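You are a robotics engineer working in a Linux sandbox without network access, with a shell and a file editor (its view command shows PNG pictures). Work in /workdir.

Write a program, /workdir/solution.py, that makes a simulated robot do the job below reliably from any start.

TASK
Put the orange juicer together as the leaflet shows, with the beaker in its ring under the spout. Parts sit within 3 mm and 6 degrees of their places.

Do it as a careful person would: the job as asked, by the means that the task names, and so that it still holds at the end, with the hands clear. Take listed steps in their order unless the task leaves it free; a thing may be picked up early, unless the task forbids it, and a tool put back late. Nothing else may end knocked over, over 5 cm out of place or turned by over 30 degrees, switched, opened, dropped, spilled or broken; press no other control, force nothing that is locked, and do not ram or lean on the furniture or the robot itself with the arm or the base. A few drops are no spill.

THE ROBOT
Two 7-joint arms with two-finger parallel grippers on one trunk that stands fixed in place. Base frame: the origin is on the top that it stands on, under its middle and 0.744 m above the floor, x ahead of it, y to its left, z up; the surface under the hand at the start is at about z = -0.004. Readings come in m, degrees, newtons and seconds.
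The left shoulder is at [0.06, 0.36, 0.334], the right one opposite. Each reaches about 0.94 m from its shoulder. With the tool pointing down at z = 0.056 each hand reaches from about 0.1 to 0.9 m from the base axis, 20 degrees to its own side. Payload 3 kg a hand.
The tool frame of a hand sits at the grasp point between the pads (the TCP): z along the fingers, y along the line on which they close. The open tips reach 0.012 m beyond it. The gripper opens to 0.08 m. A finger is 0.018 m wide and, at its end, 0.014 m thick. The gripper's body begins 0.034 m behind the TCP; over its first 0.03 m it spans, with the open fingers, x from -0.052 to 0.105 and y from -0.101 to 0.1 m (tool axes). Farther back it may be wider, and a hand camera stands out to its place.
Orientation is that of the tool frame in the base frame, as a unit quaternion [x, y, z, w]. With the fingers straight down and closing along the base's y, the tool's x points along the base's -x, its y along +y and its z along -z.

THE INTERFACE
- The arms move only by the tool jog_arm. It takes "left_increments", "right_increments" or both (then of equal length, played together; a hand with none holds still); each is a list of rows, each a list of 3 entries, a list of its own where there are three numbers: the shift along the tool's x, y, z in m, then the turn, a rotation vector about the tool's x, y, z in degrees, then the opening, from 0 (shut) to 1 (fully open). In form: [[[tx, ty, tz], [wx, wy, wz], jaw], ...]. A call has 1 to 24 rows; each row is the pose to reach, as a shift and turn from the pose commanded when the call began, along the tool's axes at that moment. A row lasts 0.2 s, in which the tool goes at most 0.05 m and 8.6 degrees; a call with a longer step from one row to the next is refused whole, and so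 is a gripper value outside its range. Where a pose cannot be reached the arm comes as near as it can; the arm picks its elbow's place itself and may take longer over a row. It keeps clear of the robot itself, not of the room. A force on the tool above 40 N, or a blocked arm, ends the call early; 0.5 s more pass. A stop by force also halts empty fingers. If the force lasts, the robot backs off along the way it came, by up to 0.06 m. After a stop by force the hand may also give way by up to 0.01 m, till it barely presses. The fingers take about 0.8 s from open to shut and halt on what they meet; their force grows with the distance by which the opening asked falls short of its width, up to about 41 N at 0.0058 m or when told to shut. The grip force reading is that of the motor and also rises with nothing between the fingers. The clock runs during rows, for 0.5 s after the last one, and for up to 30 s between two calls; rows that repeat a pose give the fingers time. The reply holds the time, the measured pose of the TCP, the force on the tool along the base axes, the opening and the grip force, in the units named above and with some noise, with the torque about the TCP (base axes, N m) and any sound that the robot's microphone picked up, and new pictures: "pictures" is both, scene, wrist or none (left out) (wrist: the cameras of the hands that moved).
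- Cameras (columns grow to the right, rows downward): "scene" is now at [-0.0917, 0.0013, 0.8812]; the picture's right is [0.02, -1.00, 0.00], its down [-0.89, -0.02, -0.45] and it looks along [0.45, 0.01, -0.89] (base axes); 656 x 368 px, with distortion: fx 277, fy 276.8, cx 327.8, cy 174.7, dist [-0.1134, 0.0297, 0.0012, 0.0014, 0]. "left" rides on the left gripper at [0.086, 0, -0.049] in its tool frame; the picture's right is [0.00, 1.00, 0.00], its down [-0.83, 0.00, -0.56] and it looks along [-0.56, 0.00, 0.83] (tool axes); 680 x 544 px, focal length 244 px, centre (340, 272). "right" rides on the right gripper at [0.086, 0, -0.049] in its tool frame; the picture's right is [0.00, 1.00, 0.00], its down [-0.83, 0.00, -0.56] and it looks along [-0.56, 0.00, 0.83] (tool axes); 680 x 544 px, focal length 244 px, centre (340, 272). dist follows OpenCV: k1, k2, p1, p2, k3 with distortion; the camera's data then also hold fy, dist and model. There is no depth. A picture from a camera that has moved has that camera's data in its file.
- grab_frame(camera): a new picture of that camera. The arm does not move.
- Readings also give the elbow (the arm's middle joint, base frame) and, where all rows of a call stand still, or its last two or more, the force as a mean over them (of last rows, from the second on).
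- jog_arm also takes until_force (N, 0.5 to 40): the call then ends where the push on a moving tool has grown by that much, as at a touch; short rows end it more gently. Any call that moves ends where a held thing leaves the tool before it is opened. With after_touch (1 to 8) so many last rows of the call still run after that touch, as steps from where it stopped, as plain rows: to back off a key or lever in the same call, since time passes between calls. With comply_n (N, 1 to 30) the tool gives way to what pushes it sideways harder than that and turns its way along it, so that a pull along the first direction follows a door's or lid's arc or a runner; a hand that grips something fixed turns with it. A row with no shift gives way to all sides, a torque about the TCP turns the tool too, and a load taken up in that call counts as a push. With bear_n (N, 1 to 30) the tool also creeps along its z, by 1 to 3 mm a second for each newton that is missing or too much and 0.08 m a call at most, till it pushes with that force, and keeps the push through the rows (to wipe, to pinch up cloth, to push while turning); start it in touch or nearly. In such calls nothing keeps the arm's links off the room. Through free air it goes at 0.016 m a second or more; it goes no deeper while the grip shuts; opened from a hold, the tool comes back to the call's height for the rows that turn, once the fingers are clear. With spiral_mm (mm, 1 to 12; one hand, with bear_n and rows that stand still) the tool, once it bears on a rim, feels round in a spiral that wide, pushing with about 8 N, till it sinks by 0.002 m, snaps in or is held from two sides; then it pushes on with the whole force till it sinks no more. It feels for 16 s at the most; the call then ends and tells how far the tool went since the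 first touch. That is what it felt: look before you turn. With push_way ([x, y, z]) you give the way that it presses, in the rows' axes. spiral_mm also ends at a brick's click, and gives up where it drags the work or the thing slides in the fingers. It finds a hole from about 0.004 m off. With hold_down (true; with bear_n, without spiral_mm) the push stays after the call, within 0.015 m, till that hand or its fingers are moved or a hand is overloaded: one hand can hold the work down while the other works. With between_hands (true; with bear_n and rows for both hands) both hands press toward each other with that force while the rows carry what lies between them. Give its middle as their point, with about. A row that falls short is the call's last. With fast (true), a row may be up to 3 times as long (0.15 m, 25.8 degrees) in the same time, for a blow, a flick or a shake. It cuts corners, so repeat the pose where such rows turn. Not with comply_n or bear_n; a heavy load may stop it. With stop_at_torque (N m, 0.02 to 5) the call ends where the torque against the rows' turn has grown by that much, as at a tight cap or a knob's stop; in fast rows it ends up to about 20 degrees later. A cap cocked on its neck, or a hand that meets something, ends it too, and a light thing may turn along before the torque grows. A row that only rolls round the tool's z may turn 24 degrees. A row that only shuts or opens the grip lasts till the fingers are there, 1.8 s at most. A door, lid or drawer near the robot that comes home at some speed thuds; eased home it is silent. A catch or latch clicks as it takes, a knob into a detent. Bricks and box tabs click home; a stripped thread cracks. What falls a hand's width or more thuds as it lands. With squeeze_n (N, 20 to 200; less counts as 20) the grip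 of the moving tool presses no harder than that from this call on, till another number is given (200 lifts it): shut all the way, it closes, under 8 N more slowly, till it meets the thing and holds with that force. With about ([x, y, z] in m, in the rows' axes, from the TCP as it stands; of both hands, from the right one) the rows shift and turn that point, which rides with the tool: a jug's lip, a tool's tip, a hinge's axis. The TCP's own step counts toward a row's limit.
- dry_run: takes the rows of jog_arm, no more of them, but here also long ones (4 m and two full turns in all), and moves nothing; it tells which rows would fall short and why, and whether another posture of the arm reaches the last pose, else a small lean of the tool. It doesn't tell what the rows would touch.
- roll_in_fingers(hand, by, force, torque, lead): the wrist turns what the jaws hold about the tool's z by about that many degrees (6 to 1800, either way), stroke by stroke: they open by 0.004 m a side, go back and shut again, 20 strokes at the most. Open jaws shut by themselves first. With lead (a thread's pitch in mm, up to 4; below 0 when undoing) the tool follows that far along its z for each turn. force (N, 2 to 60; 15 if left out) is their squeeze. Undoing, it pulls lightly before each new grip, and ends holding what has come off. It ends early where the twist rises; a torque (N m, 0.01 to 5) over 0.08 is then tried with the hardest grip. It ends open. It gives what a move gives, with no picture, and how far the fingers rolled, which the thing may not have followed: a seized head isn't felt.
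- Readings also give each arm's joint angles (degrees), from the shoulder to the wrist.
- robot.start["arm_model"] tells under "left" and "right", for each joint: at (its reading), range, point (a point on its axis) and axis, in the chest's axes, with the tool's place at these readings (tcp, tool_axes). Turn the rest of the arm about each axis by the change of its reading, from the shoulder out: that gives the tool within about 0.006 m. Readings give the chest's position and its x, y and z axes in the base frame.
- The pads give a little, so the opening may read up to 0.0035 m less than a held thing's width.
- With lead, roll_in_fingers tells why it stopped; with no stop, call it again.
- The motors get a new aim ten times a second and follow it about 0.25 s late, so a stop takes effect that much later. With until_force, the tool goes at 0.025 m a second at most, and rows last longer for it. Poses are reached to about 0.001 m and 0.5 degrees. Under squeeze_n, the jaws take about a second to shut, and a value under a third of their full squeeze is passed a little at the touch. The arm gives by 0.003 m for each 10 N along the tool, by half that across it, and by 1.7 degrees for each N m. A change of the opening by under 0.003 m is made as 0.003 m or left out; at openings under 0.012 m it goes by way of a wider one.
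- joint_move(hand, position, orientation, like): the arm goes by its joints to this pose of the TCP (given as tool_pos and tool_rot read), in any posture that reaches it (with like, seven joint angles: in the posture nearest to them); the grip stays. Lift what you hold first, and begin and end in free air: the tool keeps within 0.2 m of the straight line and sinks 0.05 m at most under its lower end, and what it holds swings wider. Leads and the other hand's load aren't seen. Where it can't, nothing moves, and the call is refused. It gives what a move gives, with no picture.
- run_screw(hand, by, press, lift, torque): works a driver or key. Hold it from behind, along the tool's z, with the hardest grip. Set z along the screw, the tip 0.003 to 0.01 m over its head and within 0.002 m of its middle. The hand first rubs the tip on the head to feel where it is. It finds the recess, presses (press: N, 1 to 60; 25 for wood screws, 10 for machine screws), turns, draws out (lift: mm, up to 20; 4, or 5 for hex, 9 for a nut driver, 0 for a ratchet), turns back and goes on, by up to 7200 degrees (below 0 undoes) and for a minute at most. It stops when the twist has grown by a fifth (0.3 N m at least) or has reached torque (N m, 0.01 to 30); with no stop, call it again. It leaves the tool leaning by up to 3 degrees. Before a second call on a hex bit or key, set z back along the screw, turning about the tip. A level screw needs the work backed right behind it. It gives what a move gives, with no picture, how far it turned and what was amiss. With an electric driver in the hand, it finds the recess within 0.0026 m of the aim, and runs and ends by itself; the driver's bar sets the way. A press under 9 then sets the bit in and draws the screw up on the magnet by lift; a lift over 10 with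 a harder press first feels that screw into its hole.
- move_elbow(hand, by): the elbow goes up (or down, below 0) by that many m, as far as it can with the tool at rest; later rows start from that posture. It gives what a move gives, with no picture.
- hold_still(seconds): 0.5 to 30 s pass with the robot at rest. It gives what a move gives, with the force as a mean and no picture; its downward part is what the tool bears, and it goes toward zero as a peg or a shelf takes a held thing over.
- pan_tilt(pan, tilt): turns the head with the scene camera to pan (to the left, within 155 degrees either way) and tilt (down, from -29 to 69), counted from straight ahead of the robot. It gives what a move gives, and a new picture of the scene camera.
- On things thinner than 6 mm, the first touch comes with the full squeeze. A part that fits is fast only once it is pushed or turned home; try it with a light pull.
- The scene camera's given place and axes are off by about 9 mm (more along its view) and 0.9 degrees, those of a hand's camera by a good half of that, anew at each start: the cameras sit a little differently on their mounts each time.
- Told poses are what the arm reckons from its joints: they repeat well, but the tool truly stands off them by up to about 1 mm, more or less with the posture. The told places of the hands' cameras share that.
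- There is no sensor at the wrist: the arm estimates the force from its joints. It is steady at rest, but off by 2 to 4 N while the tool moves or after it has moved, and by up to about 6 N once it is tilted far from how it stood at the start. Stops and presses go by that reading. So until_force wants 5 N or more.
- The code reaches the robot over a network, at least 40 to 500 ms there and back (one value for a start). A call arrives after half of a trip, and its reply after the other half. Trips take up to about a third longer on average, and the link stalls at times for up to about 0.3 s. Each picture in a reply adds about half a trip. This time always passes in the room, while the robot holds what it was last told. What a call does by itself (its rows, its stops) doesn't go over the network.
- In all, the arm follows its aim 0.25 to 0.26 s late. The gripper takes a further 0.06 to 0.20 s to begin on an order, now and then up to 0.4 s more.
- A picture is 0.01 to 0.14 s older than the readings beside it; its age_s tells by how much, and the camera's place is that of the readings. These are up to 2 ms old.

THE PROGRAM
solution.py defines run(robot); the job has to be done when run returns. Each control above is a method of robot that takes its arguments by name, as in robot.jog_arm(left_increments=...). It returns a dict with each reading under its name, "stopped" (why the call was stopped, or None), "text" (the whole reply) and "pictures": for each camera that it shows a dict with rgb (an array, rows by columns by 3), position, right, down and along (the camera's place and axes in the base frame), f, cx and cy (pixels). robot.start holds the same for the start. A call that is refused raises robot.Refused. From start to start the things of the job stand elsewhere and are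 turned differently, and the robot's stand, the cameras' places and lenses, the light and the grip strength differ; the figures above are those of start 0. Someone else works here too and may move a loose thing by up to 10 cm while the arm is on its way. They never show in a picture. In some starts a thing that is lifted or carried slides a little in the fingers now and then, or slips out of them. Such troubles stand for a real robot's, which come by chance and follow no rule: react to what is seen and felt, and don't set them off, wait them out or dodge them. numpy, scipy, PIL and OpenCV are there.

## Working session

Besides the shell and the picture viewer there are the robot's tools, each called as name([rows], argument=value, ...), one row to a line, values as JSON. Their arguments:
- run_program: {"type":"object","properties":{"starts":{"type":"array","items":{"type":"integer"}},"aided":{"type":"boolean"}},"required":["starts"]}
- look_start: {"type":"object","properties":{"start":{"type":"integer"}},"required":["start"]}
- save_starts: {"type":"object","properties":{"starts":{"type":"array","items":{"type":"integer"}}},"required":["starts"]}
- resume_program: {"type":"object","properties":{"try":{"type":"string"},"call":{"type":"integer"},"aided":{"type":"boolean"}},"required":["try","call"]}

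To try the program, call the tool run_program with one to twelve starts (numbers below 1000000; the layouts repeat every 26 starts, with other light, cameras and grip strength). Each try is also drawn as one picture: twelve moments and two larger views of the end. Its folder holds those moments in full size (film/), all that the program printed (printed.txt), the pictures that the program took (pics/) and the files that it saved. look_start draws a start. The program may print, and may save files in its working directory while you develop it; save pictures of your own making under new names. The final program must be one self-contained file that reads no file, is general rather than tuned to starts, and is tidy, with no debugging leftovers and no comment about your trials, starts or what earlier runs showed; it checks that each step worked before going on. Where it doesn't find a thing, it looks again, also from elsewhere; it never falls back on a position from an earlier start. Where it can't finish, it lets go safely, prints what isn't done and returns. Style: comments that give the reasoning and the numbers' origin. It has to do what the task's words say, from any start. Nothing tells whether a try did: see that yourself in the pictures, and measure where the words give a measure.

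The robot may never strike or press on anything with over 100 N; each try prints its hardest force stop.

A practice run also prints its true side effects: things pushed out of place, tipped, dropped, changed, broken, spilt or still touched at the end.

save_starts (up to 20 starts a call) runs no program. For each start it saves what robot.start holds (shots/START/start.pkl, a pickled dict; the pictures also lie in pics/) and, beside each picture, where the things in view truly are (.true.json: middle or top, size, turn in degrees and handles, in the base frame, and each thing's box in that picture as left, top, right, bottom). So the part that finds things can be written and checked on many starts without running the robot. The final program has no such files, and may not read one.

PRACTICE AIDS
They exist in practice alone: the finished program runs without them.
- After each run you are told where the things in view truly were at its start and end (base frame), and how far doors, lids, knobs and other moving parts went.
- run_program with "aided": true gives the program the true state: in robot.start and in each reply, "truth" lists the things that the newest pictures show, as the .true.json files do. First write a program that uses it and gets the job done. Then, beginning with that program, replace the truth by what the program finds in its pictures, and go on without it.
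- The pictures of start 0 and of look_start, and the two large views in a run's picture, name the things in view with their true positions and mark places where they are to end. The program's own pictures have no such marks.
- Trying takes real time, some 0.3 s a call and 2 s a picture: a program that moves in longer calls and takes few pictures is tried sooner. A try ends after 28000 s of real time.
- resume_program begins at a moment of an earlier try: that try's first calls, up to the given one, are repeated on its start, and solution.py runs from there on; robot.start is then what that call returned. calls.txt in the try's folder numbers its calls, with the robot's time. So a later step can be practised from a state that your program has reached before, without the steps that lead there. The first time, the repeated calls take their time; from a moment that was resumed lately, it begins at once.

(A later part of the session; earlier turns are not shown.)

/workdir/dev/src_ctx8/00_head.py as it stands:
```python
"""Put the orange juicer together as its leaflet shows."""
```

View /workdir/runs/038_start246/film.png

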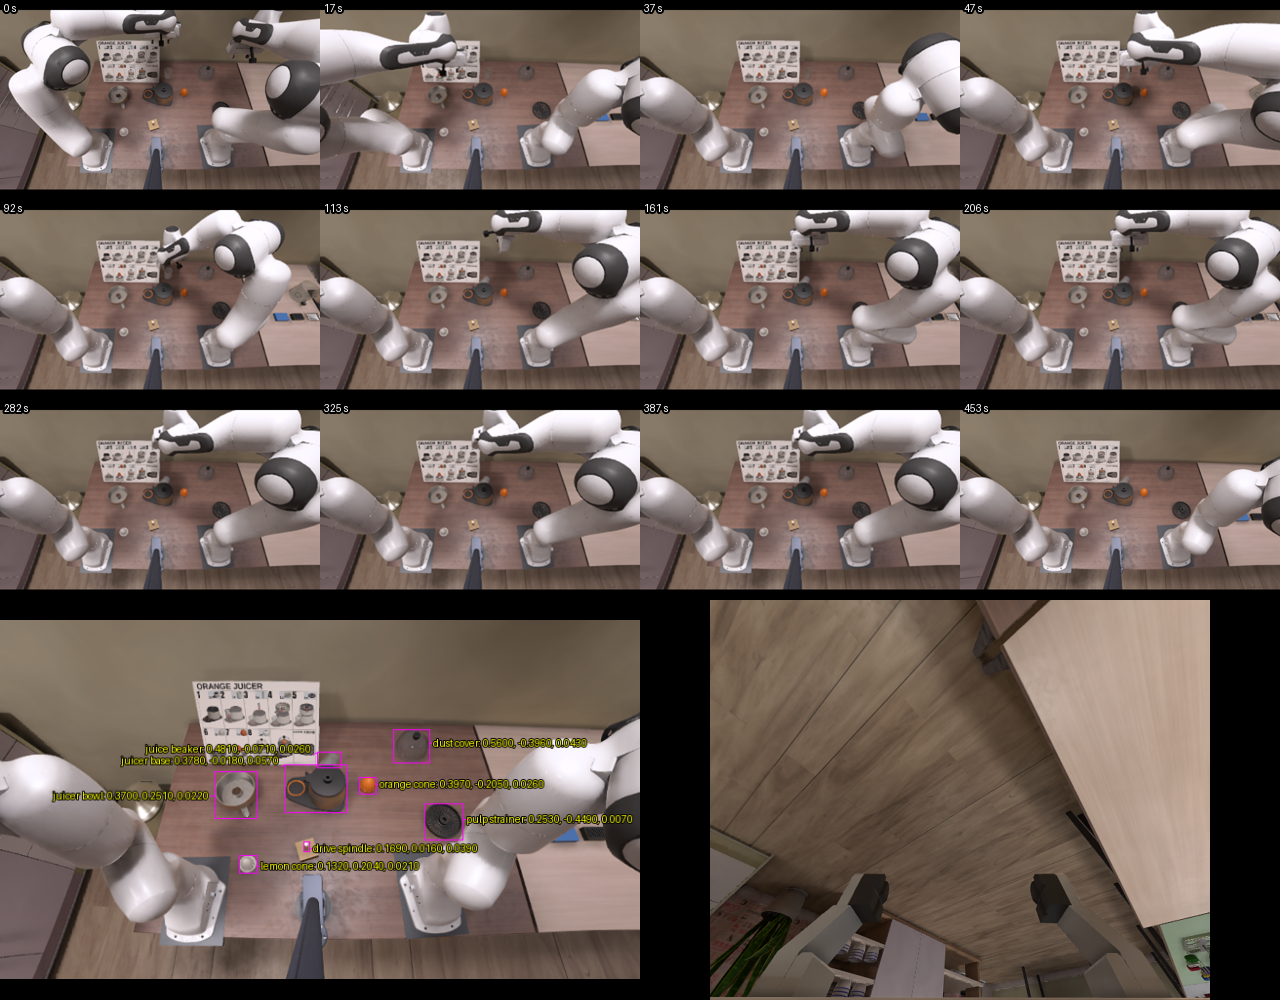

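```bash
cd /workdir/dev; wc -l src/*; cat src/$(ls src | tail -1)
```

```text
    11 src/00_head.py
   113 src/10_geometry.py
   114 src/20_kinematics.py
   270 src/30_collision.py
   105 src/40_arm.py
   162 src/50_shapes.py
    50 src/55_parts.py
   279 src/60_vision.py
   429 src/65_world.py
   118 src/68_plans.py
   153 src/70_mover.py
   213 src/75_fitter.py
   231 src/80_job.py
  2248 total
# ---------------------------------------------------------------------------
# The job
# ---------------------------------------------------------------------------
# Ever closer searches of the table: the places that the left hand looks round, mirrored for the right one.
SURVEYS = (((0.37, 0.13),), ((0.27, 0.06), (0.36, 0.32)), ((0.33, 0.0), (0.25, 0.2), (0.3, 0.45)))
LEANING = (30, 50, 70, 90)  # tilts at which a wide part may lean on something; the fit makes up the rest
ROUNDS = 25  # for one part; slips and things moved by others use them up too
FAILURES = 7  # for one part, other than slips
DETOUR = 5  # points for putting a part down and taking it again
CRAMPED = 12  # points at which hand or arm has only a few millimetres to spare


@dataclass
class Plan:
    """Which arm takes a part, and with which grip."""
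    cost: float = np.inf
    arm: Fitter = None
    part: Part = None
    grip: np.ndarray = None
    direct: bool = False  # whether that grip also serves at the seat

    def carry_out(self):
        """Returns whether the part has to be looked for afterwards."""
        if self.cost == np.inf:
            raise Trouble("no hand reaches both the part and its seat")
        self.arm.other.park()
        if not self.arm.grasp(self.part, self.grip):
            return False
        if self.part.name == "base":
            self.arm.drag()
            return False
        self.arm.lift()
        if self.direct:
            self.arm.fit_in()
        else:
            self.arm.set_down()
        return self.part.fallen


def cheapest(*plans):
    return min(plans, key=lambda plan: plan.cost)


def shunned(arm, grip, failed):
    """The cost of a grip's likeness to those that have failed."""
    return sum(3 * np.exp(-2 * np.linalg.norm(twist_between(grip, plan.grip))) for plan in failed if plan.arm is arm)


class Job:
    """The two arms take turns; the one that isn't needed waits beside the table."""

    def __init__(self, robot):
        self.link, self.world = Link(robot), World()
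        self.arms = left, right = [Fitter(self.link, side, self.world) for side in SIDES]
        left.other, right.other = right, left

    def survey(self, places):
        """Each hand in turn looks its half of the table over."""
        views = []
        for arm in self.arms:
            arm.other.park()
            arm.set_jaws(FULL_OPENING)
            for x, y in places:
                views += arm.look_round(x, y * np.sign(SHOULDER[arm.side][Y]))
        if not views:
            raise Trouble("the hands can't get over the table")
        return views

    def begin(self):
        """Draw the hands back from the wall, which isn't found yet, and look the table over."""
        for arm in self.arms:
            arm.hop(np.array([arm.joints[0], -28, 0, 146, 0, 62, arm.joints[6]]))
        for places in SURVEYS:
            try:
                return self.world.discover(self.survey(places))
            except Trouble as trouble:
                print(f"Looking again: {trouble}.")
        raise Stuck("not everything was found")

    def plan(self, part, failed=()):
        """The best hand and grip for a part. The hand leans only as far as it has to.

        If no grip serves well at both ends, or the part leans steeply on something, it takes a
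        detour by way of the table's middle.
        """
        steep = tilt_of(self.world.frame(part.name)) > FALLEN
        if steep and part.lying:
            return self.plan_rescue(part, failed)
        direct = detour = Plan()
        least_to_fit = np.inf
        for lean in range(0, 91, 5):
            for arm, pitch in product(self.arms, {lean, -lean}):
                for grip in grips(part, pitch):
                    extra = lean / 12 + 0.5 * bool(lean) + shunned(arm, grip, failed)
                    to_pick, to_fit = arm.cost_to_pick(part, grip), arm.cost_to_fit(part, grip)
                    least_to_fit = min(least_to_fit, to_fit + extra + DETOUR)
                    detour = cheapest(detour, Plan(to_pick + extra, arm, part, grip))
                    if not steep:
                        direct = cheapest(direct, Plan(to_pick + to_fit + extra, arm, part, grip, True))
            chosen = cheapest(direct, replace(detour, cost=detour.cost + least_to_fit))
            if chosen.cost < 3.5 + lean / 7:
                break
        return chosen

    def plan_rescue(self, part, failed):
        """The best hand and pinch for a fallen part: one that stands it up, or else one that gets it into the open.

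        The hand shares the quarter turn between a lean at the pick and one at putting it down.
        """
        offers, chosen = [], Plan()
        for pitch in range(-60, 61, 10):
            for cost, pinched, grip in pinches(part, self.world.frame(part.name), pitch):
                end = putting(pinched, grip)
                tilt = tilt_of(end @ inverse(grip))
                cost += (pitch ** 2 + (180 - tilt_of(end)) ** 2) / 40 ** 2
                cost += 2 * DETOUR if tilt > part.rocking else tilt / 10
                offers += [Plan(cost + shunned(arm, grip, failed), arm, pinched, grip) for arm in self.arms]
        for offer in sorted(offers, key=lambda plan: plan.cost):
            if offer.cost < chosen.cost - 1:
                to_pick = offer.arm.cost_to_pick(offer.part, offer.grip)
                chosen = cheapest(chosen, replace(offer, cost=offer.cost + to_pick))
        return chosen

    def foresee(self, part, base):
        """The cost of a part's plan once its turn has come, with the base at some frame."""
        world, kept = self.world, self.world.bodies
        world.bodies = {name: copy(body) for name, body in kept.items()}
        world.put("base", base)
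        for name in list(PARTS)[:list(PARTS).index(part.name)]:
            world.put(name, world.seat(PARTS[name]))
        cost = self.plan(part).cost
        world.bodies = kept
        return cost

    def plan_room(self, failed):
        """Think the whole job through. If the base stands where it leaves a hand no room: a plan to draw it aside."""
        world, base = self.world, self.world.frame("base")
        if "spindle" in world.installed:  # it fills the boss, by which the base is drawn
            return None
        cramped = [part for part in PARTS.values()
                   if part.name not in world.installed and tilt_of(world.frame(part.name)) < FALLEN
                   and self.foresee(part, base) > CRAMPED]
        if not cramped:
            return None
        steps = [pose(length * rot(Z, bearing)[:, X]) for length in (0.05, 0.1) for bearing in range(0, 360, 30)]
        rooms = [world.room_round("base", in_steps([base, base @ step], 0.02)[1:]) for step in steps]
        for k in np.argsort([-room[-1] for room in rooms])[:10]:
            if rooms[k].min() > 0.01 and all(self.foresee(part, base @ steps[k]) < CRAMPED for part in cramped):
                plan = self.plan(replace(BASE, seat=steps[k]), failed)
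                if plan.direct:
                    return plan
        return None

    def find(self, part):
        """Look for a part round the place where it was last seen, and failing that all over the table.

        What is found from afar is looked at again from close by.
        """
        world, name, surveys, resting = self.world, part.name, list(SURVEYS[1:]), (0,) + part.lying
        for _ in range(6):
            last = world.frame(name)
            arm = self.arms[int(last[Y, 3] < 0)]
            arm.other.park()
            arm.set_jaws(FULL_OPENING)
            views = arm.look_round(*last[:2, 3])
            world.follow_neighbours(name, views)
            frame, sure = world.hunt(part, views, tiles_round(last, 0.2), resting)
            if not (sure or part.lying):
                frame, sure = world.hunt(part, views, tiles_round(last, 0.2), LEANING)
            if not (sure or surveys):
                break
            if not sure:
                frame = world.hunt(part, self.survey(surveys.pop(0)), TABLE_TILES, resting)[0]
            world.put(name, frame)
            if sure and apart(frame, last) < 0.1:
                world.glimpsed.discard(name)
                return
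        raise Stuck(f"the {name} is nowhere to be seen")

    def handle(self, part):
        """Fit a part into its seat. After any trouble the hands are emptied, and the part is looked for afresh."""
        world, failed, in_doubt = self.world, [], False
        for _ in range(ROUNDS):
            plan = Plan()
            try:
                if in_doubt:
                    for arm in self.arms:
                        arm.back_off()
                    self.find(part)
                    if world.is_seated(part, world.frame(part.name)):
                        world.put(part.name, world.seat(part))
                        world.installed.append(part.name)
                if part.name in world.installed:
                    return
                if len(failed) >= FAILURES:
                    break
                plan = self.plan_room(failed) or self.plan(part, failed)
                in_doubt = plan.carry_out()
            except Trouble as trouble:
                print(f"Trying again: {trouble}.")
                in_doubt = True
                if not isinstance(trouble, Slip):
                    failed.append(plan)
        raise Stuck(f"the {part.name} could not be fitted")

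    def withdraw(self):
        """Leave the hands empty and clear of everything."""
        for arm in self.arms:
            with suppress(Trouble):
                arm.back_off()
            with suppress(Trouble):
                if arm.part:  # there is no way to a free spot, so it is let down right here
                    drop = heights(arm.part.name, arm.held)[0] - self.world.table
                    arm.slide(raised(arm.tool, -drop), until_force=TOUCH)
                    arm.release(arm.held)
                arm.park()


def run(robot):
    """Do the job, or as much of it as can be done, and leave the hands clear."""
    job = Job(robot)
    try:
        job.begin()
        for part in PARTS.values():
            job.handle(part)
            print(f"The {part.name} is in its place.")
        print("The juicer is put together.")
    except (Stuck, Trouble, robot.Refused) as reason:
        missing = ", ".join(name for name in PARTS if name not in job.world.installed)
        print(f"Not done, since {reason}. Still to be fitted: {missing}.")
    job.withdraw()
```

```bash
cd /workdir/dev; cat src/00_head.py src/55_parts.py src/68_plans.py src/75_fitter.py
```

```text
"""Put the orange juicer together as its leaflet shows, with the beaker in its ring under the spout.

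Both hands first look the table over. Edge models of all things are fitted to these pictures, which
also calibrates the hands' cameras and gives the table's height. Then, in the leaflet's order, each
part is taken by the hand that has the most room, steered to its seat by fresh pictures, and lowered
by feel. It counts as fitted once it has gone down to its seat's height and is seen there after the
hand has let go. A part that has been moved, has slipped or does not go in is looked for afresh,
stood up if it has fallen over, and taken again.

Sizes of things and of the robot are built in; every place on the table is measured in the run itself.
"""
# Sizes in mm, fitted to calibrated pictures. Each part stands on z = 0, round its own axis;
# the base's ring and fork and the bowl's spout lie toward -y.
RING = pose((0, -109 * MM, 0))
BOARD = pose((0, -0.0963, 0.005), rot(X, -30))  # the leaflet's board leans back by 30 degrees
SHAPES = {
    "base": (  # housing, boss, its socket, ring, foot plate, fork
        lathe([(65, 10.3, 0), (64.1, 10.3, 0.5), (58.4, 91.6, 0), (57.9, 91.6, 0.6), (57.9, 99.4, 0.6),
               (55, 100.5, 0), (0, 100.5, 0)])
        + lathe([(15, 100.5, 0), (13.7, 100.5, 0.4), (13.7, 116, 0.5), (0, 116, 0)])
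        + loop(hexagon(11.9), 116.1)
        + lathe([(32, 10.3, 0), (31.1, 10.3, 1), (31.1, 15.4, 0.2), (27.2, 15.4, 0.2), (27.2, 10.3, 1),
                 (0, 10.3, 0)]).at(RING)
        + block(mirrored([(22.1, -145.7), (35.3, -139.7), (44, -128.4), (65.8, -40.1),
                          (65.8, 40.9), (56.5, 57.3), (40.5, 65.9)]), 2.5, 10.3, 0.4, 0)
        + solid([(x, y, z) for x in (-17, 17) for y in (-78, -58) for z in (90, 104)])),
    "beaker": lathe([(0, 0, 0), (26, 0.8, 0.6), (29.1, 75, 1), (26.1, 75, 1), (23.2, 4.1, 1), (0, 4.1, 0)], clear=True),
    "spindle": hex_bar([(0, 0, 0), (10.6, 0, 1), (12, 2.5, 0.2), (12, 67.5, 0.2), (10.6, 70, 1), (0, 70, 0)]),
    "holder": block(rectangle(-29.9, 29.9, -29.9, 29.9), 0, 23.4),
    "bowl": (  # body, the spout's two walls and its floor
        lathe([(0, 0, 0), (54.3, 0, 0), (67.9, 9.6, 0), (68.1, 44.8, 1), (64.9, 44.8, 1), (64.8, 11.1, 0.5),
               (58.1, 3.7, 0.5), (18, 3.7, 0), (18, 21.2, 0.6), (15.5, 21.2, 0.8), (15.5, 0, 0)])
        + block(rectangle(-9.3, -7.1, -99, -60), 0, 11.1, 1, 0)
        + block(rectangle(7.1, 9.3, -99, -60), 0, 11.1, 1, 0)
        + solid([(x, y, z) for x in (-8, 8) for y in (-99, -57) for z in (0, 3.5)])),
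    "strainer": lathe([(0, 0, 0), (63, 0.9, 0), (62.9, 11.2, 0.6), (60, 11.2, 0.6), (60, 4.3, 0.3), (15.9, 4.3, 0.3),
                       (15.9, 15.5, 0.6), (7.4, 15.5, 0.8), (7.4, 0, 0)]),
    "lemon cone": lathe([(0, 0, 0), (27, 0, 0), (27, 2.9, 0.4), (21, 2.9, 0.3), (20.8, 12, 0), (18.4, 22, 0),
                         (13.3, 32, 0), (6.3, 40, 0), (0, 42.8, 0)]),
    "orange cone": lathe([(0, 40, 0), (19, 19, 0), (21.5, 0, 0.8), (28.8, 0, 0.4), (28.9, 12, 0), (25.7, 25, 0),
                          (19.8, 38, 0), (8.5, 50, 0), (0, 54, 0)]),
    "cover": (  # dome and knob
        lathe([(0, 0, 0), (63.2, 0, 0.3), (63.2, 8.5, 0.6), (68.7, 8.5, 1), (62.8, 11.8, 0), (55.8, 48.4, 0),
               (39.9, 65.2, 0.3), (0, 65.2, 0)], clear=True)
        + lathe([(0, 66.3, 0), (8.9, 66.3, 0), (8.9, 73.6, 0), (12.6, 73.6, 0), (12.8, 75, 0), (12.8, 86.6, 0),
                 (11.9, 88, 0.3), (0, 88, 0)])),
    "leaflet": (  # the board's border, the lines between its panels, the board itself, and its floor
        (lines(*[((u, 0, 0), (u, 0, 300)) for u in (-210, 210)], *[((-210, 0, v), (210, 0, v)) for v in (0, 300)],
               *[((u, 0, 8), (u, 0, 269)) for u in (-201, -121, -41, 41, 121, 201)], step=10)
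         + solid([(u, depth, v) for u in (-208, 208) for depth in (1, 4) for v in (2, 298)])).at(BOARD)
        + solid([(x, y, z) for x, y in rectangle(-212, 212, -90, 98) for z in (0, 2)])),
}
# On its side the clear beaker shows only as a haze with a soft outline.
LYING_BEAKER = lathe([(0, 0, 0), (25.5, 0.8, 0.4), (28.3, 75, 0.4), (0, 75, 0)], soft=True)
# The borders of a finger's rubber tip, and the whole finger as a solid; y points away from the pad.
FINGER = (lines(((8.7, 2, 9.8), (8.7, 7, 9.8)), ((8.7, 9.4, 7), (8.7, 9.5, -5)),
                ((7, 7.7, -6), (-7, 7.7, -6)), ((-8.7, 1.5, -5.3), (-8.7, 5.5, -5.3)), step=1.3)
          + solid([(x, y, z) for x in (-8.3, 8.3) for y in (-1, 14) for z in (-5, 8.5)])
          + solid([(x, y, z) for x in (-9, 9) for y, z in ((10.5, -7), (15, -7), (14, -40), (29, -40))]))


# ---------------------------------------------------------------------------
# Grips, and the ways to a part and to its seat
# ---------------------------------------------------------------------------
HOVER = 0.07  # from this height over a grip, the camera sees the part and all within 0.1 m of it
BOWL_WALL = 0.0665  # radius of the middle of the wall
# Turns, one after the other, by which a keyed part feels for its fit. The steps are smaller than the
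# play; the lemon cone's hexagonal hole can't be seen, so its steps cover all 60 degrees.
FEELING_TURNS = {"lemon cone": (8, 8, 8, 6, -38, -8, -8), "spindle": (5, -10, 15, -20), "bowl": (2.5, -5, 7.5, -10)}


def downward(yaw, pitch=0.0):
    """The tool's axes with the fingers down and the jaws level; the hand leans about their line of closing."""
    return rot(Z, yaw) @ FINGERS_DOWN @ rot(Y, pitch)


def tip_depth(pitch):
    """How far the corner of a finger tip reaches below the TCP; its size is from the data sheet."""
    return np.abs(rot(Y, pitch)[Z]) @ (0.009, 0, 0.012)


def grips(part, pitch):
    """Tool poses in the part's frame.

    The bowl is too wide for the jaws, so they take its wall, away from the spout. That wall has
    24 flats, and the pads go on the middle of one: from a corner they would creep along it.
    """
    height = part.grip + tip_depth(pitch) - tip_depth(0)
    if part.name == "bowl":
        return [upright(0, 0, 0, bearing) @ pose((0, BOWL_WALL, height), downward(flip, pitch))
                for bearing in np.arange(-127.5, 128, 15) for flip in (0, 180)]
    if part.name == "base":
        return [pose(height * UP, downward(yaw, pitch)) for yaw in range(30, 360, 60)]
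    return [pose(height * UP, downward(90, pitch))]


def pinches(part, frame, pitch):
    """(cost, part, grip) wherever level jaws find a hold on a part that has fallen over.

    The cost grows as the pads meet it askew. Well above its axis a round body would squirt out of
    the jaws, but there they can take the beaker by rim and bottom. A pad is about 0.016 m square.
    """
    edges, length = SHAPES[part.name].at(frame).edges, heights(part.name, np.eye(4))[1]
    normals = np.concatenate([edges["faces"], unit(edges["faces"].sum(1, keepdims=True))], 1)
    lowest = heights(part.name, frame)[0] + tip_depth(pitch) + 0.0005
    for along, rise, yaw in product((0.37, 0.5, 0.85), (0, 0.006, 0.025), range(0, 360, 15)):
        if rise > 0.01 and not (part.name == "beaker" and yaw % 180 == 90):
            continue
        x, y, z = placed(frame, along * length * UP)
        tool = pose((x, y, max(z + rise, lowest)), downward(bearing_of(frame) + yaw, pitch))
        points = placed(inverse(tool), edges["point"])
        on_pads = np.flatnonzero((np.abs(points[:, X]) < 0.008) & (np.abs(points[:, Z] - 0.002) < 0.008))
        if not len(on_pads) or points[:, Z].min() < -0.031:  # the hand's body begins at -0.034
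            continue
        ends = on_pads[[points[on_pads, Y].argmin(), points[on_pads, Y].argmax()]]
        centre, width = points[ends, Y].mean(), np.ptp(points[ends, Y])
        squareness = (normals[ends] @ tool[:3, Y] * [[-1], [1]]).max(1).min()
        aside, _, below = rot(Y, pitch) @ points.T
        passed = (np.abs(aside) < 0.016) & (below < tip_depth(pitch))  # by the fingers on their way down
        span = 2 * np.abs(points[passed, Y] - centre).max()
        if squareness > 0.6 and span < FULL_OPENING - 0.003:
            yield (20 * (1 - squareness) + 150 * np.maximum(span - 0.062, 0) + 60 * rise,
                   replace(part, opening=min(span + 0.02, FULL_OPENING), width=width, fallen=True),
                   inverse(frame) @ tool @ pose((0, centre, 0)))


def putting(part, grip):
    """The tool's axes for putting a part down: as upright as the hand's body allows or, failing that, as it lies."""
    axes = downward(0, np.arange(-70, 71))
    foot = (placed(inverse(grip), SHAPES[part.name].edges["point"]) @ axes[:, Z].T).min(0)
    room = (HAND_BALLS[:, :3] @ axes[:, Z].T - HAND_BALLS[:, 3:]).min(0) - foot
    tilts = np.where(room > 0.004, np.degrees(np.arccos(np.clip(axes[:, Z] @ grip[Z, :3], -1, 1))), np.inf)
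    wanted = part.lying[0] if part.fallen and part.lying and tilts.min() > part.rocking else 0
    return pose(axes=axes[np.abs(tilts - wanted).argmin()])


def alike(part, frame):
    """Frames in which the part fills the same room."""
    return [frame @ upright(0, 0, 0, turn) for turn in range(0, 360, part.period or 5)]


def way_out(part, frame):
    """The direction from a grip into free air: up, but a finger in a tilted bowl has to leave by its opening."""
    return unit(UP + frame[:3, Z] * (part.name == "bowl"))


def ways_to_pick(part, frame, grip):
    """The spout tells the bowl's yaw, so it should point to the camera's side, where the wall doesn't hide it."""
    cost = 0.5 * (1 + grip[Y, X]) * (part.name == "bowl")
    if part.name == "base":  # the pads should push it, and not draw it along by friction
        cost = 2 * abs(unit(part.seat[:3, 3]) @ grip[:3, X])
    tools, out = [same @ grip for same in alike(part, frame)], HOVER * way_out(part, frame)
    # Level jaws clear a tilted part best.
    return [([shifted(tool, out), tool], cost + 8 * abs(tool[Z, Y])) for tool in tools]


def way_in(part, seat):
    """From the seat to the place over it. The beaker comes from outside, since the fork all but touches its rim."""
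    return part.lift * UP - 0.012 * seat[:3, Y] * (part.name == "beaker")


def ways_to_seat(part, seat, grip):
    """The ring tells the base's yaw, so it should lie on the camera's side, where the part doesn't hide it."""
    tools = [same @ grip for same in alike(part, seat)]
    return [([shifted(tool, way_in(part, seat)), tool], 0.3 * (1 + tool[:3, X] @ seat[:3, Y])) for tool in tools]


def swept_balls(part, grip):
    """Balls round the room that the hand needs to turn a part in its seat and to let go."""
    hand, turns = hand_balls(part.opening), np.cumsum((0,) + FEELING_TURNS.get(part.name, ()))
    return np.vstack([balls_at(inverse(grip) @ upright(0, 0, 0, turn) @ grip, hand)
                      for turn in {turns.min(), 0, turns.max()}])


def palm_fits(tool, prisms):
    """Whether the hand's body stays off the parts that its fingers reach into; their bulk is a little generous."""
    return ball_clearance(prisms, tool[:3, 3], tool[:3, :3], HAND_BALLS).min() > 0


# ---------------------------------------------------------------------------
# Picking parts up and fitting them
# ---------------------------------------------------------------------------
SQUEEZE = 30  # N; all parts are rigid and light
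TOUCH = 7  # N; the force reading is off by up to 4 N in motion
SEATED = 0.002  # a part that misses its seat stays at least 0.004 m too high
SPINDLE_CORNERS = 0.01386  # across the corners of a hexagon with 0.012 m across its flats
MIDDLE = np.array([0.33, 0, 0])  # of the table, where both hands reach well


class Fitter(Mover):
    """An arm that handles the parts."""

    def cost_to_pick(self, part, grip):
        """The cost of the best way to take a part with a grip; infinite if there is none."""
        frame = self.world.frame(part.name)
        if not (part.fallen or palm_fits(grip, bulk(part.name, np.eye(4)))):
            return np.inf
        found = find_approaches(self.side, ways_to_pick(part, frame, grip),
                                self.obstacles([part.name] + self.world.stacked_at(frame), parked=True),
                                hand_balls(part.opening), PARK)
        return found[0].cost if found else np.inf

    def cost_to_fit(self, part, grip):
        """The cost of the best way to seat a part with a grip; infinite if there is none."""
        seat = self.world.seat(part)
        below = self.world.stacked_at(seat)
        bowl_wall = bulk("bowl", self.world.frame("bowl"))[:1]
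        if "bowl" in below and part.name != "bowl" and not palm_fits(seat @ grip, bowl_wall):
            return np.inf
        found = find_approaches(self.side, ways_to_seat(part, seat, grip),
                                self.obstacles([part.name] + below, parked=True), swept_balls(part, grip), PARK)
        return found[0].cost if found else np.inf

    def facing(self, part, frame, grip):
        """Of the frames in which the part fills the same room, the one that takes the least turn of the hand."""
        turn = yaw_of(inverse(frame) @ self.tool @ inverse(grip))
        return frame @ upright(0, 0, 0, turn - (wrapped(turn, part.period) if part.period else 0))

    def grasp(self, part, grip):
        """Shut the jaws on a part. False if it turned out to be elsewhere, which calls for a new plan.

        The hand looks and corrects its aim three times: from above, with the finger tips just clear of
        the part's top, and at the grip. The jaws' width then tells whether they hold what they should.
        """
        world, name, views = self.world, part.name, []
        frame = world.frame(name)
        reached = [name] + world.stacked_at(frame)
        self.set_jaws(part.opening)
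        if not self.go(ways_to_pick(part, frame, grip), reached):
            raise Trouble(f"the {self.side} hand can't get to the {name}")
        out = way_out(part, frame)
        top = ((placed(frame, SHAPES[name].edges["point"]) - (frame @ grip)[:3, 3]) @ out).max()
        for height in (min(top + 0.02, HOVER), 0, 0):
            stayed = self.has_stayed(name, views)
            frame = self.facing(part, world.frame(name), grip)
            if not (stayed and self.has_room_at(frame @ grip, reached)):
                self.slide(shifted(self.tool, 0.05 * (height == 0) * out))
                return False
            self.move(shifted(frame @ grip, height * out), until_force=10)
        self.set_jaws(0, squeeze_n=SQUEEZE)
        if part is PARTS["spindle"]:
            frame = self.square_up(frame, grip)
        if part.fallen and 0.008 < self.width < part.width + 0.012:  # it may swing round as the jaws shut
            part = replace(part, width=self.width)
        if abs(self.width - part.width) > 0.0012 + 0.04 * part.width:
            width = self.width
            self.set_jaws(part.opening)
            raise Trouble(f"the jaws shut to {width:.4f} m on the {name}")
        slack = placed(inverse(frame @ grip), self.tool[:3, 3]) * (1, 0, 1)  # the jaws centre the part between them
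        self.part, self.grip = part, grip @ pose(slack)
        return True

    def square_up(self, frame, grip):
        """Get the pads flat on the spindle, and return its true frame.

        Jaws that meet its hexagon askew stay wider, which tells the angle but not its sign.
        """
        way, before = 1, np.inf
        for _ in range(3):
            askew = 30 - np.degrees(np.arccos(min((self.width + 0.00015) / SPINDLE_CORNERS, 1)))  # the pads give
            if askew < 3.5:
                break
            way, before = way if askew < before else -way, askew
            frame = turned(frame, way * askew)
            self.set_jaws(0.024)
            self.move(frame @ grip)
            self.set_jaws(0)
        return frame

    def lift(self):
        del self.world.bodies[self.part.name]
        self.move(raised(self.tool, HOVER))
        self.look()

    def drag(self):
        """Draw the base along the table.

        At 2.4 kg it is too heavy to carry by its boss. An aim 0.007 m too high makes the arm's
        spring, at 10 N for each 0.003 m, take most of that weight instead.
        """
        goal = self.world.seat(self.part) @ self.grip
        self.jog(self.rows([raised(self.tool, 0.007), raised(goal, 0.007), goal], 0.006))
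        self.release(upright(*self.held[:2, 3], self.world.table, yaw_of(self.held)))
        self.has_stayed("base", [])

    def bring(self):
        """Carry the part to just over its seat, steering by pictures of both."""
        world, part = self.world, self.part
        for _ in range(4):
            seat = world.seat(part)
            if not self.go(ways_to_seat(part, seat, self.grip), world.stacked_at(seat), swept_balls(part, self.grip)):
                raise Trouble(f"the {self.side} hand can't bring the {part.name} to its seat")
            views = []
            for gap in (0.012, 0.003):
                if not self.has_stayed("base", views):
                    self.rise(part.lift * bool(views))
                    break
                seat = world.seat(part)
                aside = way_in(part, seat) * (1, 1, 0) * (gap - 0.003) / 0.04
                self.move(shifted(self.facing(part, seat, self.grip) @ self.grip, aside + (part.entry + gap) * UP),
                          until_force=10)
            else:
                return
        raise Trouble("the base doesn't stay in its place")

    @property
    def height(self):
        """How far the held part is over its seat."""
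        return self.held[Z, 3] - self.world.seat(self.part)[Z, 3]

    def lower(self, depth):
        """Go down slowly, till a touch or a little past the given depth."""
        self.slide(raised(self.tool, -depth - 0.003), step=0.002, until_force=TOUCH)

    def insert(self, circling):
        """Lower the part into its seat; False if it doesn't get there.

        Where it stops short, it feels for the fit by turning and, if told, by circling.
        """
        part = self.part
        enough = part.entry / 2 if part.name == "spindle" else SEATED  # its place in the fingers can't be seen
        for turn in (0,) + FEELING_TURNS.get(part.name, ()):
            if turn:
                self.rise(0.003)
                self.slide(turned(self.held, turn) @ self.grip, stop_at_torque=0.4)
            self.lower(self.height)
            on_hexagon = part.name == "lemon cone" and 0.024 < self.height < 0.0302  # centred, but not yet keyed
            if self.height > enough and not on_hexagon:
                if circling:
                    self.stay(10, bear_n=6, spiral_mm=3, push_way=(-UP @ self.tool[:3, :3]).tolist())
                    self.lower(self.height)
                self.look()  # it may only have slid down in the fingers
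            if self.height < enough:
                return True
        return False

    def release(self, frame):
        """Let go of the part, which is left at a frame, and draw the hand up."""
        part, self.part = self.part, None
        self.world.put(part.name, frame)
        self.set_jaws(part.opening)
        self.rise(HOVER)

    def fit_in(self):
        """Seat the held part, with a fresh aim for each attempt, and check it after letting go."""
        world, part = self.world, self.part
        for circling in (False, True, True):
            self.bring()
            if self.insert(circling):
                break
            print(f"The {part.name} stays {self.height:.3f} m over its seat.")
            self.rise(part.lift - self.height)
        else:
            raise Trouble(f"the {part.name} does not go in")
        self.release(self.facing(part, world.seat(part), self.grip))
        world.installed.append(part.name)
        views = [self.look()]
        if not (world.follow("base", views) and world.looks_seated(part, views)):
            world.installed.pop()
            raise Trouble(f"the {part.name} is not plainly seen in its seat")

    def set_down(self):
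        """Put the held part on a roomy spot near the table's middle.

        If it has to lie, its top should point to the robot, with room for the hand to pinch it again.
        """
        world, name = self.world, self.part.name
        end = world.on_table(name, putting(self.part, self.grip) @ inverse(self.grip))
        frames = np.array([shifted(turned(end, yaw), MIDDLE + shift)
                           for shift in grid(0.3, 0.03) for yaw in range(0, 360, 30)])
        room = world.room_round(name, frames)
        cost = 10 * np.linalg.norm(frames[:, :2, 3] - MIDDLE[:2], axis=1) - 50 * np.minimum(room, 0.1)
        if tilt_of(end) > FALLEN:
            pinch = inverse(end) @ pose(middle(name, end)[:3, 3], downward(bearing_of(end), 45))
            hand = balls_at(pinch, np.vstack([HAND_BALLS, balls([0], [0], [-0.15, -0.23], 0.06)]))  # with the wrist
            cost += frames[:, X, Z] - 50 * np.minimum(world.room_round(name, frames, hand), 0.03)
        ways = [([raised(frames[k] @ self.grip, height) for height in (HOVER, 0.012)], cost[k])
                for k in np.argsort(cost)[:400] if room[k] > 0.01]
        if not self.go(ways):
            raise Trouble(f"there is no room to put the {name} down")
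        self.lower(heights(name, self.held)[0] - world.table)
        self.release(world.resting(name, self.held))

    def back_off(self):
        """Draw the hand up out of whatever it is in, and empty it. A held part goes no higher than it has to."""
        if self.part:
            self.rise(np.clip(self.part.lift - self.height, 0, self.part.lift))
            self.set_down()
        elif self.tool[Z, 3] < SURVEY_HEIGHT - 0.05:
            self.rise(0.05)
```

```bash
cd /workdir/dev; cat src/30_collision.py src/70_mover.py
```

```text
# ---------------------------------------------------------------------------
# Clearances. The moving arm is a set of balls, whatever stands still a set of prisms.
# The robot's sizes come from its data sheet and from calibrated pictures of it.
# ---------------------------------------------------------------------------
def prism(frame, half_x, half_y, radius, bottom, top, wall=np.inf, padding=0.0):
    """A rectangle with a border of radius around it, drawn out along the frame's z; a tube, if it has a wall."""
    return frame @ pose((0, 0, (bottom + top) / 2)), (half_x, half_y, (top - bottom) / 2, radius, wall, padding)


def rod(start, end, radius):
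    start, end = np.asarray(start, float), np.asarray(end, float)
    axes = Rotation.align_vectors([end - start], [UP])[0].as_matrix()
    return prism(pose(start, axes), 0, 0, radius, 0, np.linalg.norm(end - start))


def gaps(prisms, points):
    """Signed distances (..., prisms) from points (..., 3) to the prisms."""
    frames, sizes = (np.array(column, np.float32) for column in zip(*prisms))
    flat = points.reshape(-1, 3).astype(np.float32)
    over = [np.abs(flat @ frames[:, :3, k].T - (frames[:, :3, k] * frames[:, :3, 3]).sum(1)) - sizes[:, k]
            for k in (X, Y, Z)]
    aside = np.sqrt(np.maximum(over[X], 0) ** 2 + np.maximum(over[Y], 0) ** 2) - sizes[:, 3]
    aside = np.maximum(aside, -aside - sizes[:, 4])
    outside = np.sqrt(np.maximum(aside, 0) ** 2 + np.maximum(over[Z], 0) ** 2)
    inside = np.minimum(np.maximum(aside, over[Z]), 0)
    return (outside + inside - sizes[:, 5]).reshape(points.shape[:-1] + (-1,))


def balls(xs, ys, zs, radius):
    """Rows (x, y, z, radius) for all combinations of the coordinates."""
    return np.array([(x, y, z, radius) for x in xs for y in ys for z in zs], float)


def balls_at(frame, cover):
    return np.c_[placed(frame, cover[:, :3]), cover[:, 3]]


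LINK_BALLS = [  # in the order of link_frames
    np.vstack([balls([0], [-0.08, -0.03, 0.03, 0.08], [0], 0.058), balls([0], [-0.035], [-0.06], 0.06),
               balls([0], [0.035], [0.06], 0.06), balls([0], [0], [0.12, 0.17], 0.06)]),
    np.vstack([balls([-0.0825], [0], [-0.1], 0.06), balls([-0.045], [0.025], [-0.045], 0.058),
               balls([0], [-0.06, 0, 0.06], [0], 0.056)]),
    np.vstack([balls([0], [0], [-0.33, -0.28, -0.22], 0.06), balls([0], [0.045], [-0.175], 0.046),
               balls([0], [0.085], [-0.125, -0.07], 0.036), balls([0], [-0.005, 0.04, 0.082], [0], 0.052)]),
    balls([-0.088], [0], [-0.04, 0.015, 0.07], 0.05),
    np.vstack([balls([-0.02, 0.02], [0], [-0.125], 0.027), balls([0], [-0.066, 0.066], [-0.128], 0.025)])]
LINK_RADII = np.vstack(LINK_BALLS)[:, 3]
SHOULDER_BALLS = slice(0, 8)
BEYOND_ELBOW_BALLS = slice(16, None)
HAND_BALLS = np.vstack([
    balls([-0.015, 0.015], np.linspace(-0.096, 0.096, 9), [-0.041], 0.007),  # underside of the body
    balls([0], np.linspace(-0.074, 0.074, 5), [-0.077], 0.03),
    balls([-0.047], [-0.011, 0.011], [-0.05, -0.075], 0.008),  # the box on its back
    balls([0.092], [-0.008, 0.008], [-0.056], 0.015),  # the camera
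    balls([0.045, 0.07], [0], [-0.075], 0.012)])  # its stalk
TRUNK = [rod((-0.007, 0, 0.1), (-0.19, 0, 0.95), 0.025),  # the head's pole
         prism(upright(-0.015, 0, 0), 0.075, 0.025, 0.01, 0, 0.107),  # its clamp
         prism(upright(0, 0, 0), 0, 0, 0.055, 0, 0.06)]
TRUNK += [prism(upright(x - back, y, 0), *sizes) for x, y, _ in SHOULDER.values() for back, *sizes in (
    (0, 0, 0, 0.07, 0, 0.3),  # an arm's column
    (0.04, 0.04, 0, 0.1, 0, 0.15),  # its foot, with the 0.02 m that the robot keeps from it
    (0.065, 0.06, 0.07, 0.04, 0, 0.03))]  # the plate under that


def hand_balls(opening, load=None):
    """Balls round hand, fingers and what they hold, in the tool frame."""
    pad = opening / 2 + 0.007
    fingers = [balls([-0.003, 0.003], [-pad, pad], [0.005, -0.006], 0.007),
               balls([0], [-pad - 0.008, pad + 0.008], [-0.022], 0.011)]
    return np.vstack([HAND_BALLS] + fingers + ([] if load is None else [load]))


def ball_centres(origin, axes, cover):
    return origin[..., None, :] + cover[:, :3] @ np.swapaxes(axes, -1, -2)


def ball_clearance(prisms, origin, axes, cover):
    """Clearances (..., prisms) of a set of balls from each prism."""
    return (gaps(prisms, ball_centres(origin, axes, cover)) - cover[:, 3:]).min(-2)


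def link_centres(side, joints):
    return np.concatenate([ball_centres(*frame, cover)
                           for frame, cover in zip(link_frames(side, joints), LINK_BALLS)], -2)


def arm_clearance(side, joints, prisms, hand):
    """Clearance of the links from the prisms, and of links and hand from their own shoulder."""
    centres = link_centres(side, joints)
    from_prisms = gaps(prisms, centres[:, SHOULDER_BALLS.stop:]).min(2) - LINK_RADII[SHOULDER_BALLS.stop:]
    far = np.hstack([centres[:, BEYOND_ELBOW_BALLS], ball_centres(*link_frames(side, joints)[-1], hand)])
    radii = np.concatenate([LINK_RADII[BEYOND_ELBOW_BALLS], hand[:, 3]])[:, None] + LINK_RADII[SHOULDER_BALLS]
    from_shoulder = np.linalg.norm(far[:, :, None] - centres[:, None, SHOULDER_BALLS], axis=3) - radii
    return np.minimum(from_prisms.min(1), from_shoulder.min((1, 2)))


def arm_prisms(side, joints):
    """An arm that stands still, as an obstacle for the other, with 0.015 m to spare."""
    links = [prism(pose(centre), 0, 0, 0, 0, 0, padding=radius + 0.015)
             for centre, radius in zip(link_centres(side, joints), LINK_RADII)]
    return links + [prism(tool_pose(side, joints) @ pose((0.026, 0, 0)), 0.08, 0.1, 0, -0.11, 0.012, padding=0.015)]


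class Router:
    """Finds straight joint moves that lead from one posture to another through free air.

    The arm keeps a margin from everything, and the hand stays above a floor height. An end
    that breaks these rules may be left or reached on a slope that leads out of the breach.
    """
    MARGIN = 0.03  # the balls are good to about 0.01 m, and a joint move may stray a little
    FLOOR = 0.13  # clears the base, the tallest thing that someone may move into the way
    MAX_TILT = 60  # of the hand; a part that is held by friction alone should hang from the pads
    WEIGHTS = np.array([1, 1.5, 1, 1, 0.7, 0.7, 0.4])  # how far each joint swings the arm

    def __init__(self, side, start, goal, prisms, hand, rng):
        self.side, self.prisms, self.hand, self.rng = side, prisms, hand, rng
        self.ends = np.array([start, goal])
        self.end_places, self.end_gaps, self.end_lows, end_tilts = self.measure(self.ends)
        self.max_tilt = max(self.MAX_TILT, end_tilts.max() + 10)
        self.room = min(joint_room(self.ends).min() - 0.1, 7)

    def measure(self, joints):
        """The TCP, the clearance, the hand's lowest point and its tilt in each of some postures."""
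        tcp, axes = link_frames(self.side, joints)[-1]
        centres = ball_centres(tcp, axes, self.hand)
        gap = np.minimum((gaps(self.prisms, centres).min(-1) - self.hand[:, 3]).min(-1),
                         arm_clearance(self.side, joints, self.prisms, self.hand))
        lowest = (centres[..., Z] - self.hand[:, 3]).min(-1)
        return tcp, gap, lowest, np.degrees(np.arccos(np.clip(-axes[:, 2, 2], -1, 1)))

    def allowed(self, joints):
        """Which of some postures keep the rules."""
        tcp, gap, lowest, tilt = self.measure(joints)
        away = np.linalg.norm(tcp[:, None] - self.end_places, axis=2)
        # Past these angles the elbow swings out behind, and the hand folds back on the forearm.
        return ((gap >= np.minimum((self.end_gaps - 0.002 + 0.15 * away).min(1), self.MARGIN))
                & (lowest >= np.minimum((self.end_lows - 0.015 + 0.3 * away).min(1), self.FLOOR))
                & (tilt <= self.max_tilt) & (joint_room(joints) >= self.room)
                & (joints[:, 1] > min(-45, self.ends[:, 1].min() - 5)) & (joints[:, 5] < 125))

    def line(self, a, b):
        return np.linspace(a, b, 3 + int(self.length(a, b) / 2.5))

    def length(self, a, b):
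        return np.linalg.norm((a - b) * self.WEIGHTS, axis=-1)

    def clear(self, a, b):
        return self.allowed(self.line(a, b)).all()

    def grow(self, tree, target, reach):
        """Extend a tree of ways toward a posture; returns the new way, or None if it is stuck."""
        way = tree[self.length(np.array([way[-1] for way in tree]), target).argmin()]
        share = min(reach / (self.length(way[-1], target) + 1e-9), 1)
        line = self.line(way[-1], way[-1] + share * (target - way[-1]))
        free = np.cumprod(self.allowed(line)).sum()
        if free < min(len(line), 6):
            return None
        tree.append(way + [line[-1 if free == len(line) else free - 3]])
        return tree[-1]

    def search(self):
        """RRT-connect: trees from both ends grow toward random postures and toward each other.

        The first targets lie right over the ends. The later ones scatter ever more widely round the
        straight line, with a bias toward an arm that is drawn up, since the free air is above.
        """
        start, goal = self.ends
        trees = [[start]], [[goal]]
        for turn in range(1200):
            own = turn % 2
            if turn < 8:
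                above = reaching(self.side, raised(tool_pose(self.side, self.ends[own]), 0.05 * (1 + turn // 2)))
                target = above[self.length(above, self.ends[own]).argmin()] if len(above) else self.ends[own]
            else:
                target = (start + self.rng.uniform(-0.1, 1.1, 7) * (goal - start)
                          + self.rng.normal(size=7) * 25 * self.rng.uniform(0.3, 1.5 + turn / 400)
                          + self.rng.uniform() * np.array([0, -25, 0, -25, 0, 30, 0]))
            way = self.grow(trees[own], target, 70)
            back = way and self.grow(trees[1 - own], way[-1], np.inf)
            if back and self.length(back[-1], way[-1]) < 1e-6:
                return (way + back[-2::-1])[::1 - 2 * own]
        return None

    def tighten(self, way):
        """Drop the corners that can be cut, and pull the others in."""
        for _ in range(12):
            k = 1
            while k < len(way) - 1:
                if self.clear(way[k - 1], way[k + 1]):
                    del way[k]
                    continue
                aim = way[k - 1] + self.rng.uniform() * (way[k + 1] - way[k - 1])
                moved = way[k] + self.rng.uniform(0, 0.8, 7) * (aim - way[k])
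                if self.clear(way[k - 1], moved) and self.clear(moved, way[k + 1]):
                    way[k] = moved
                k += 1
        return way

    def split(self, a, b):
        """joint_move refuses to sink 0.05 m or stray 0.2 m from the straight line; stay well within."""
        tcp = link_frames(self.side, self.line(a, b))[-1][0]
        stray = np.linalg.norm(tcp - np.linspace(tcp[0], tcp[-1], len(tcp)), axis=1).max()
        if stray < 0.12 and tcp[:, Z].min() > min(tcp[0, Z], tcp[-1, Z]) - 0.03:
            return [b]
        return self.split(a, (a + b) / 2) + self.split((a + b) / 2, b)

    def route(self):
        """The postures to hop to, or None."""
        way = list(self.ends) if self.clear(*self.ends) else self.search()
        if way is None:
            return None
        way = self.tighten(way)
        return [hop for a, b in zip(way, way[1:]) for hop in self.split(a, b)]


@dataclass
class Approach:
    """A jog that is clear from its first tool pose to its last, and the posture to begin it in."""
    tools: list
    joints: np.ndarray
    cost: float


def in_steps(tools, step):
    """Tool poses at most a step apart along straight moves between the given ones."""
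    fine = [tools[0]]
    for a, b in zip(tools, tools[1:]):
        count = 1 + int(np.linalg.norm(b[:3, 3] - a[:3, 3]) / step)
        fine += [pose(a[:3, 3] + (b - a)[:3, 3] * (k + 1) / count, b[:3, :3]) for k in range(count)]
    return fine


def crowding(gap):
    """The cost of a clearance: none from 0.025 m on, and steep below 0.008 m."""
    return 30 * np.maximum(0.025 - gap, 0) + 300 * np.maximum(0.008 - gap, 0)


def find_approaches(side, ways, prisms, hand, now, count=1):
    """The best few of the offered ways, each a (tool poses, cost) pair, that an arm can go.

    The hand, which is steered by its camera, needs 0.002 m of clearance, and the links 0.006 m, the
    error of the arm's model. The cheap test of the hand alone sorts the ways; only the promising
    ones get the costly test of the whole arm, in their four best postures and a spread of others.
    """
    offers = []
    for tools, cost in ways:
        fine = np.array(in_steps(tools, 0.02))
        gap = ball_clearance(prisms, fine[:, :3, 3], fine[:, :3, :3], hand).min(0)
        joints = reaching(side, tools[-1]) if gap.min() > 0.002 else []
        if len(joints):
            costs = (cost + crowding(gap).sum() + awkwardness(side, joints)
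                     + 0.001 * np.abs(joints - now).sum(1))
            order = np.argsort(costs)
            tried = np.concatenate([order[:4], order[4::max(len(order) // 8, 1)]])
            offers.append((costs.min(), fine, tools, joints[tried], costs[tried]))
    found = []
    for least, fine, tools, joints, costs in sorted(offers, key=lambda offer: offer[0]):
        if len(found) >= count and found[count - 1].cost < least:
            break
        passed = follow(side, joints, fine[::-1])
        gap = arm_clearance(side, passed.reshape(-1, 7), prisms, hand).reshape(len(fine), -1).min(0)
        room = joint_room(passed).min(0)
        costs = costs + 0.15 * np.maximum(12 - room, 0) + crowding(gap - 0.006)
        costs[~((room > 1.5) & (gap > 0.006))] = np.inf
        if np.isfinite(costs.min()):
            found.append(Approach(tools, passed[-1, costs.argmin()], costs.min()))
            found.sort(key=lambda approach: approach.cost)
    return found[:count]


# ---------------------------------------------------------------------------
# Getting about and looking
# ---------------------------------------------------------------------------
PARK = np.array([-130.0, -8, 0, 132, 0, 56, 0])  # the hand hangs beside the table, out of the other arm's way
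SURVEY_HEIGHT = 0.31  # clears the finished juicer and the leaflet


class Mover(Arm):
    """An arm that gets about without touching anything, and looks at things."""

    def __init__(self, link, side, world):
        super().__init__(link, side)
        self.world, self.other = world, None
        self.part = self.grip = None  # what it holds, and the tool's pose in that part's frame
        self.rng = np.random.default_rng(0)

    @property
    def held(self):
        """The frame of the part in the hand."""
        return self.tool @ inverse(self.grip)

    def call(self, control, **arguments):
        """Make a call, and check that what the hand holds is still there."""
        reply = super().call(control, **arguments)
        if "left the tool" in (reply.get("stopped") or ""):  # the jaws take a moment to show whether it is gone
            super().call("hold_still", seconds=1.5)
            reply = {**reply, "stopped": None}
        if self.part and self.width < 0.4 * self.part.width:
            name, self.part = self.part.name, None
            self.world.put(name, self.world.resting(name, self.held))
            raise Slip(f"the {name} slipped out of the fingers")
        return reply

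    def obstacles(self, without=(), parked=False):
        """All that this arm must not touch, with the other arm where it is or where it will be parked."""
        return (TRUNK + arm_prisms(self.other.side, PARK if parked else self.other.joints)
                + self.world.room() + self.world.things(without))

    @property
    def balls(self):
        return hand_balls(self.width, self.part and balls_at(inverse(self.grip), balls_round(self.part.name)))

    def advance(self, joints):
        """Go toward a posture; True on arrival.

        The robot refuses some clear joint moves: long ones with a load, and those that begin or
        end close to its body. Then the arm goes part of the way, by a short jog if need be.
        """
        start, tool = self.joints, tool_pose(self.side, joints)
        if not any(self.hop(start + share * (joints - start)) for share in (1, 0.6, 0.3)):
            share = 1 / max(1, np.abs(joints - start).max() / 20, np.linalg.norm((tool - self.tool)[:3, 3]) / 0.06)
            self.slide(tool_pose(self.side, start + share * (joints - start)), until_force=15)
        return self.is_at(tool, 0.006) and np.abs(self.joints - joints).max() < 15

    def travel(self, goal):
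        """Go to a posture through free air, with a new route whenever the arm ends up elsewhere than planned."""
        for _ in range(10):
            start = self.joints
            hops = Router(self.side, start, goal, self.obstacles(), self.balls, self.rng).route()
            if hops is None or all(map(self.advance, hops)) or np.abs(self.joints - start).max() < 1:
                break
        return self.is_at(tool_pose(self.side, goal), 0.006)

    def go(self, ways, without=(), hand=None):
        """Go to the beginning of the best of some ways that the robot agrees to; False if there is none."""
        hand = self.balls if hand is None else hand
        approaches = find_approaches(self.side, ways, self.obstacles(without), hand, self.joints, count=4)
        return any(self.travel(approach.joints) and (len(approach.tools) == 1 or self.can_slide(approach.tools[1:]))
                   for approach in approaches)

    def has_room_at(self, tool, without):
        """Whether a way that was planned from afar is still open, now that its end has been seen from close by."""
        gap = ball_clearance(self.obstacles(without), tool[:3, 3], tool[:3, :3], self.balls).min()
        return gap > 0 and self.can_slide([tool])

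    def move(self, tool, **options):
        """A straight move that has to arrive."""
        stopped = self.slide(tool, **options)
        if not self.is_at(tool):
            raise Trouble(f"the {self.side} hand did not arrive: {stopped or 'out of reach'}")

    def rise(self, height):
        self.slide(raised(self.tool, height))

    def park(self):
        if not self.is_at(tool_pose(self.side, PARK), 0.02) and not self.travel(PARK):
            raise Trouble(f"the {self.side} arm finds no way to the side")

    def look(self):
        """A picture is a little older than its readings, so the arm comes to rest first."""
        self.call("hold_still", seconds=0.5)
        view = View(self, self.call("grab_frame", camera=self.side)["pictures"][self.side])
        if self.part:
            if self.part.name != "spindle":  # it mirrors the fingers, which hides its true edges
                self.measure_grip(view)
            view.foreground.append(Body(SHAPES[self.part.name], self.held))
        return view

    def measure_grip(self, view):
        """Between flat pads a part can slide along them and swing about the line of closing, and little else."""
        shape, tool = SHAPES[self.part.name], self.tool
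        slides = MM * np.array(list(product(range(-8, 9), [0], range(-15, 16)))) @ tool[:3, :3].T
        starts = [(0.2, self.held)]  # it has most likely stayed as it was
        for swing in range(-30, 31, 10):
            frames = [tool @ pose(axes=rot(Y, swing + angle)) @ inverse(self.grip) for angle in range(-4, 5, 2)]
            starts.append((0, best_place([view], shape, frames, slides, blur=2)))
        loose = self.part.name == "bowl"  # it hangs by its wall
        sigmas = np.array([0.0015, 0.0004, 0.0007, *np.radians([0.5 + 1.5 * loose, 1.5, 0.5 + loose])])
        fits = []
        for bonus, frame in starts:
            share, frame = fit([view], shape, frame, (), tool, sigmas)
            fits.append((bonus + share + score_at([view], shape, frame), frame))
        before, self.grip = self.grip, inverse(best(fits)[1]) @ tool
        if tilt_of(self.grip @ inverse(before)) > 14 and not self.part.fallen:
            raise Trouble(f"the {self.part.name} has swung round in the fingers")

    def look_round(self, x, y):
        """Views of a place from four sides, or from as near to them as the arm gets.

        The hand's own place varies too, or the calibration couldn't tell the camera's yaw.
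        """
        views, sign = [], np.sign(SHOULDER[self.side][Y])
        for yaw, back in ((90, -0.05), (0, 0.0), (-90, 0.05), (180, 0.0)):
            axes = downward(sign * yaw, 10)
            wanted = pose((x, y, SURVEY_HEIGHT) + back * axes[:, X] * (1, 1, 0), axes)
            ways = [([shifted(wanted, shift)], 30 * np.linalg.norm(shift)) for shift in grid(0.12, 0.06, (0, 0.06))]
            if self.go(ways):
                views.append(self.look())
        return views

    def has_stayed(self, name, views):
        """Look at a thing once more, and add the picture to the views. False if it has been moved."""
        world, view = self.world, self.look()
        before, carrier = world.frame(name), world.carrier(name)
        world.follow_neighbours(name, [view])
        seen = world.follow(carrier, [view])
        if not seen:
            world.mistakes.append((carrier, world.frame(carrier)))
        if not seen or carrier in world.glimpsed:
            self.rise(0.05)
            may_have_fallen = carrier in PARTS
            if may_have_fallen or not world.find_again(carrier, self.look_round(*world.frame(name)[:2, 3])):
                raise Trouble(f"the {name} is not plainly seen where it was")
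            return False
        change = inverse(before) @ world.frame(name)
        if apart(world.frame(name), before) > MOVED or (name == "bowl" and abs(yaw_of(change)) > 10):
            return False
        views.append(view)
        for thing in dict.fromkeys((carrier, name)):
            world.put(thing, world.refine(thing, views, world.frame(thing))[1])
        return True
```

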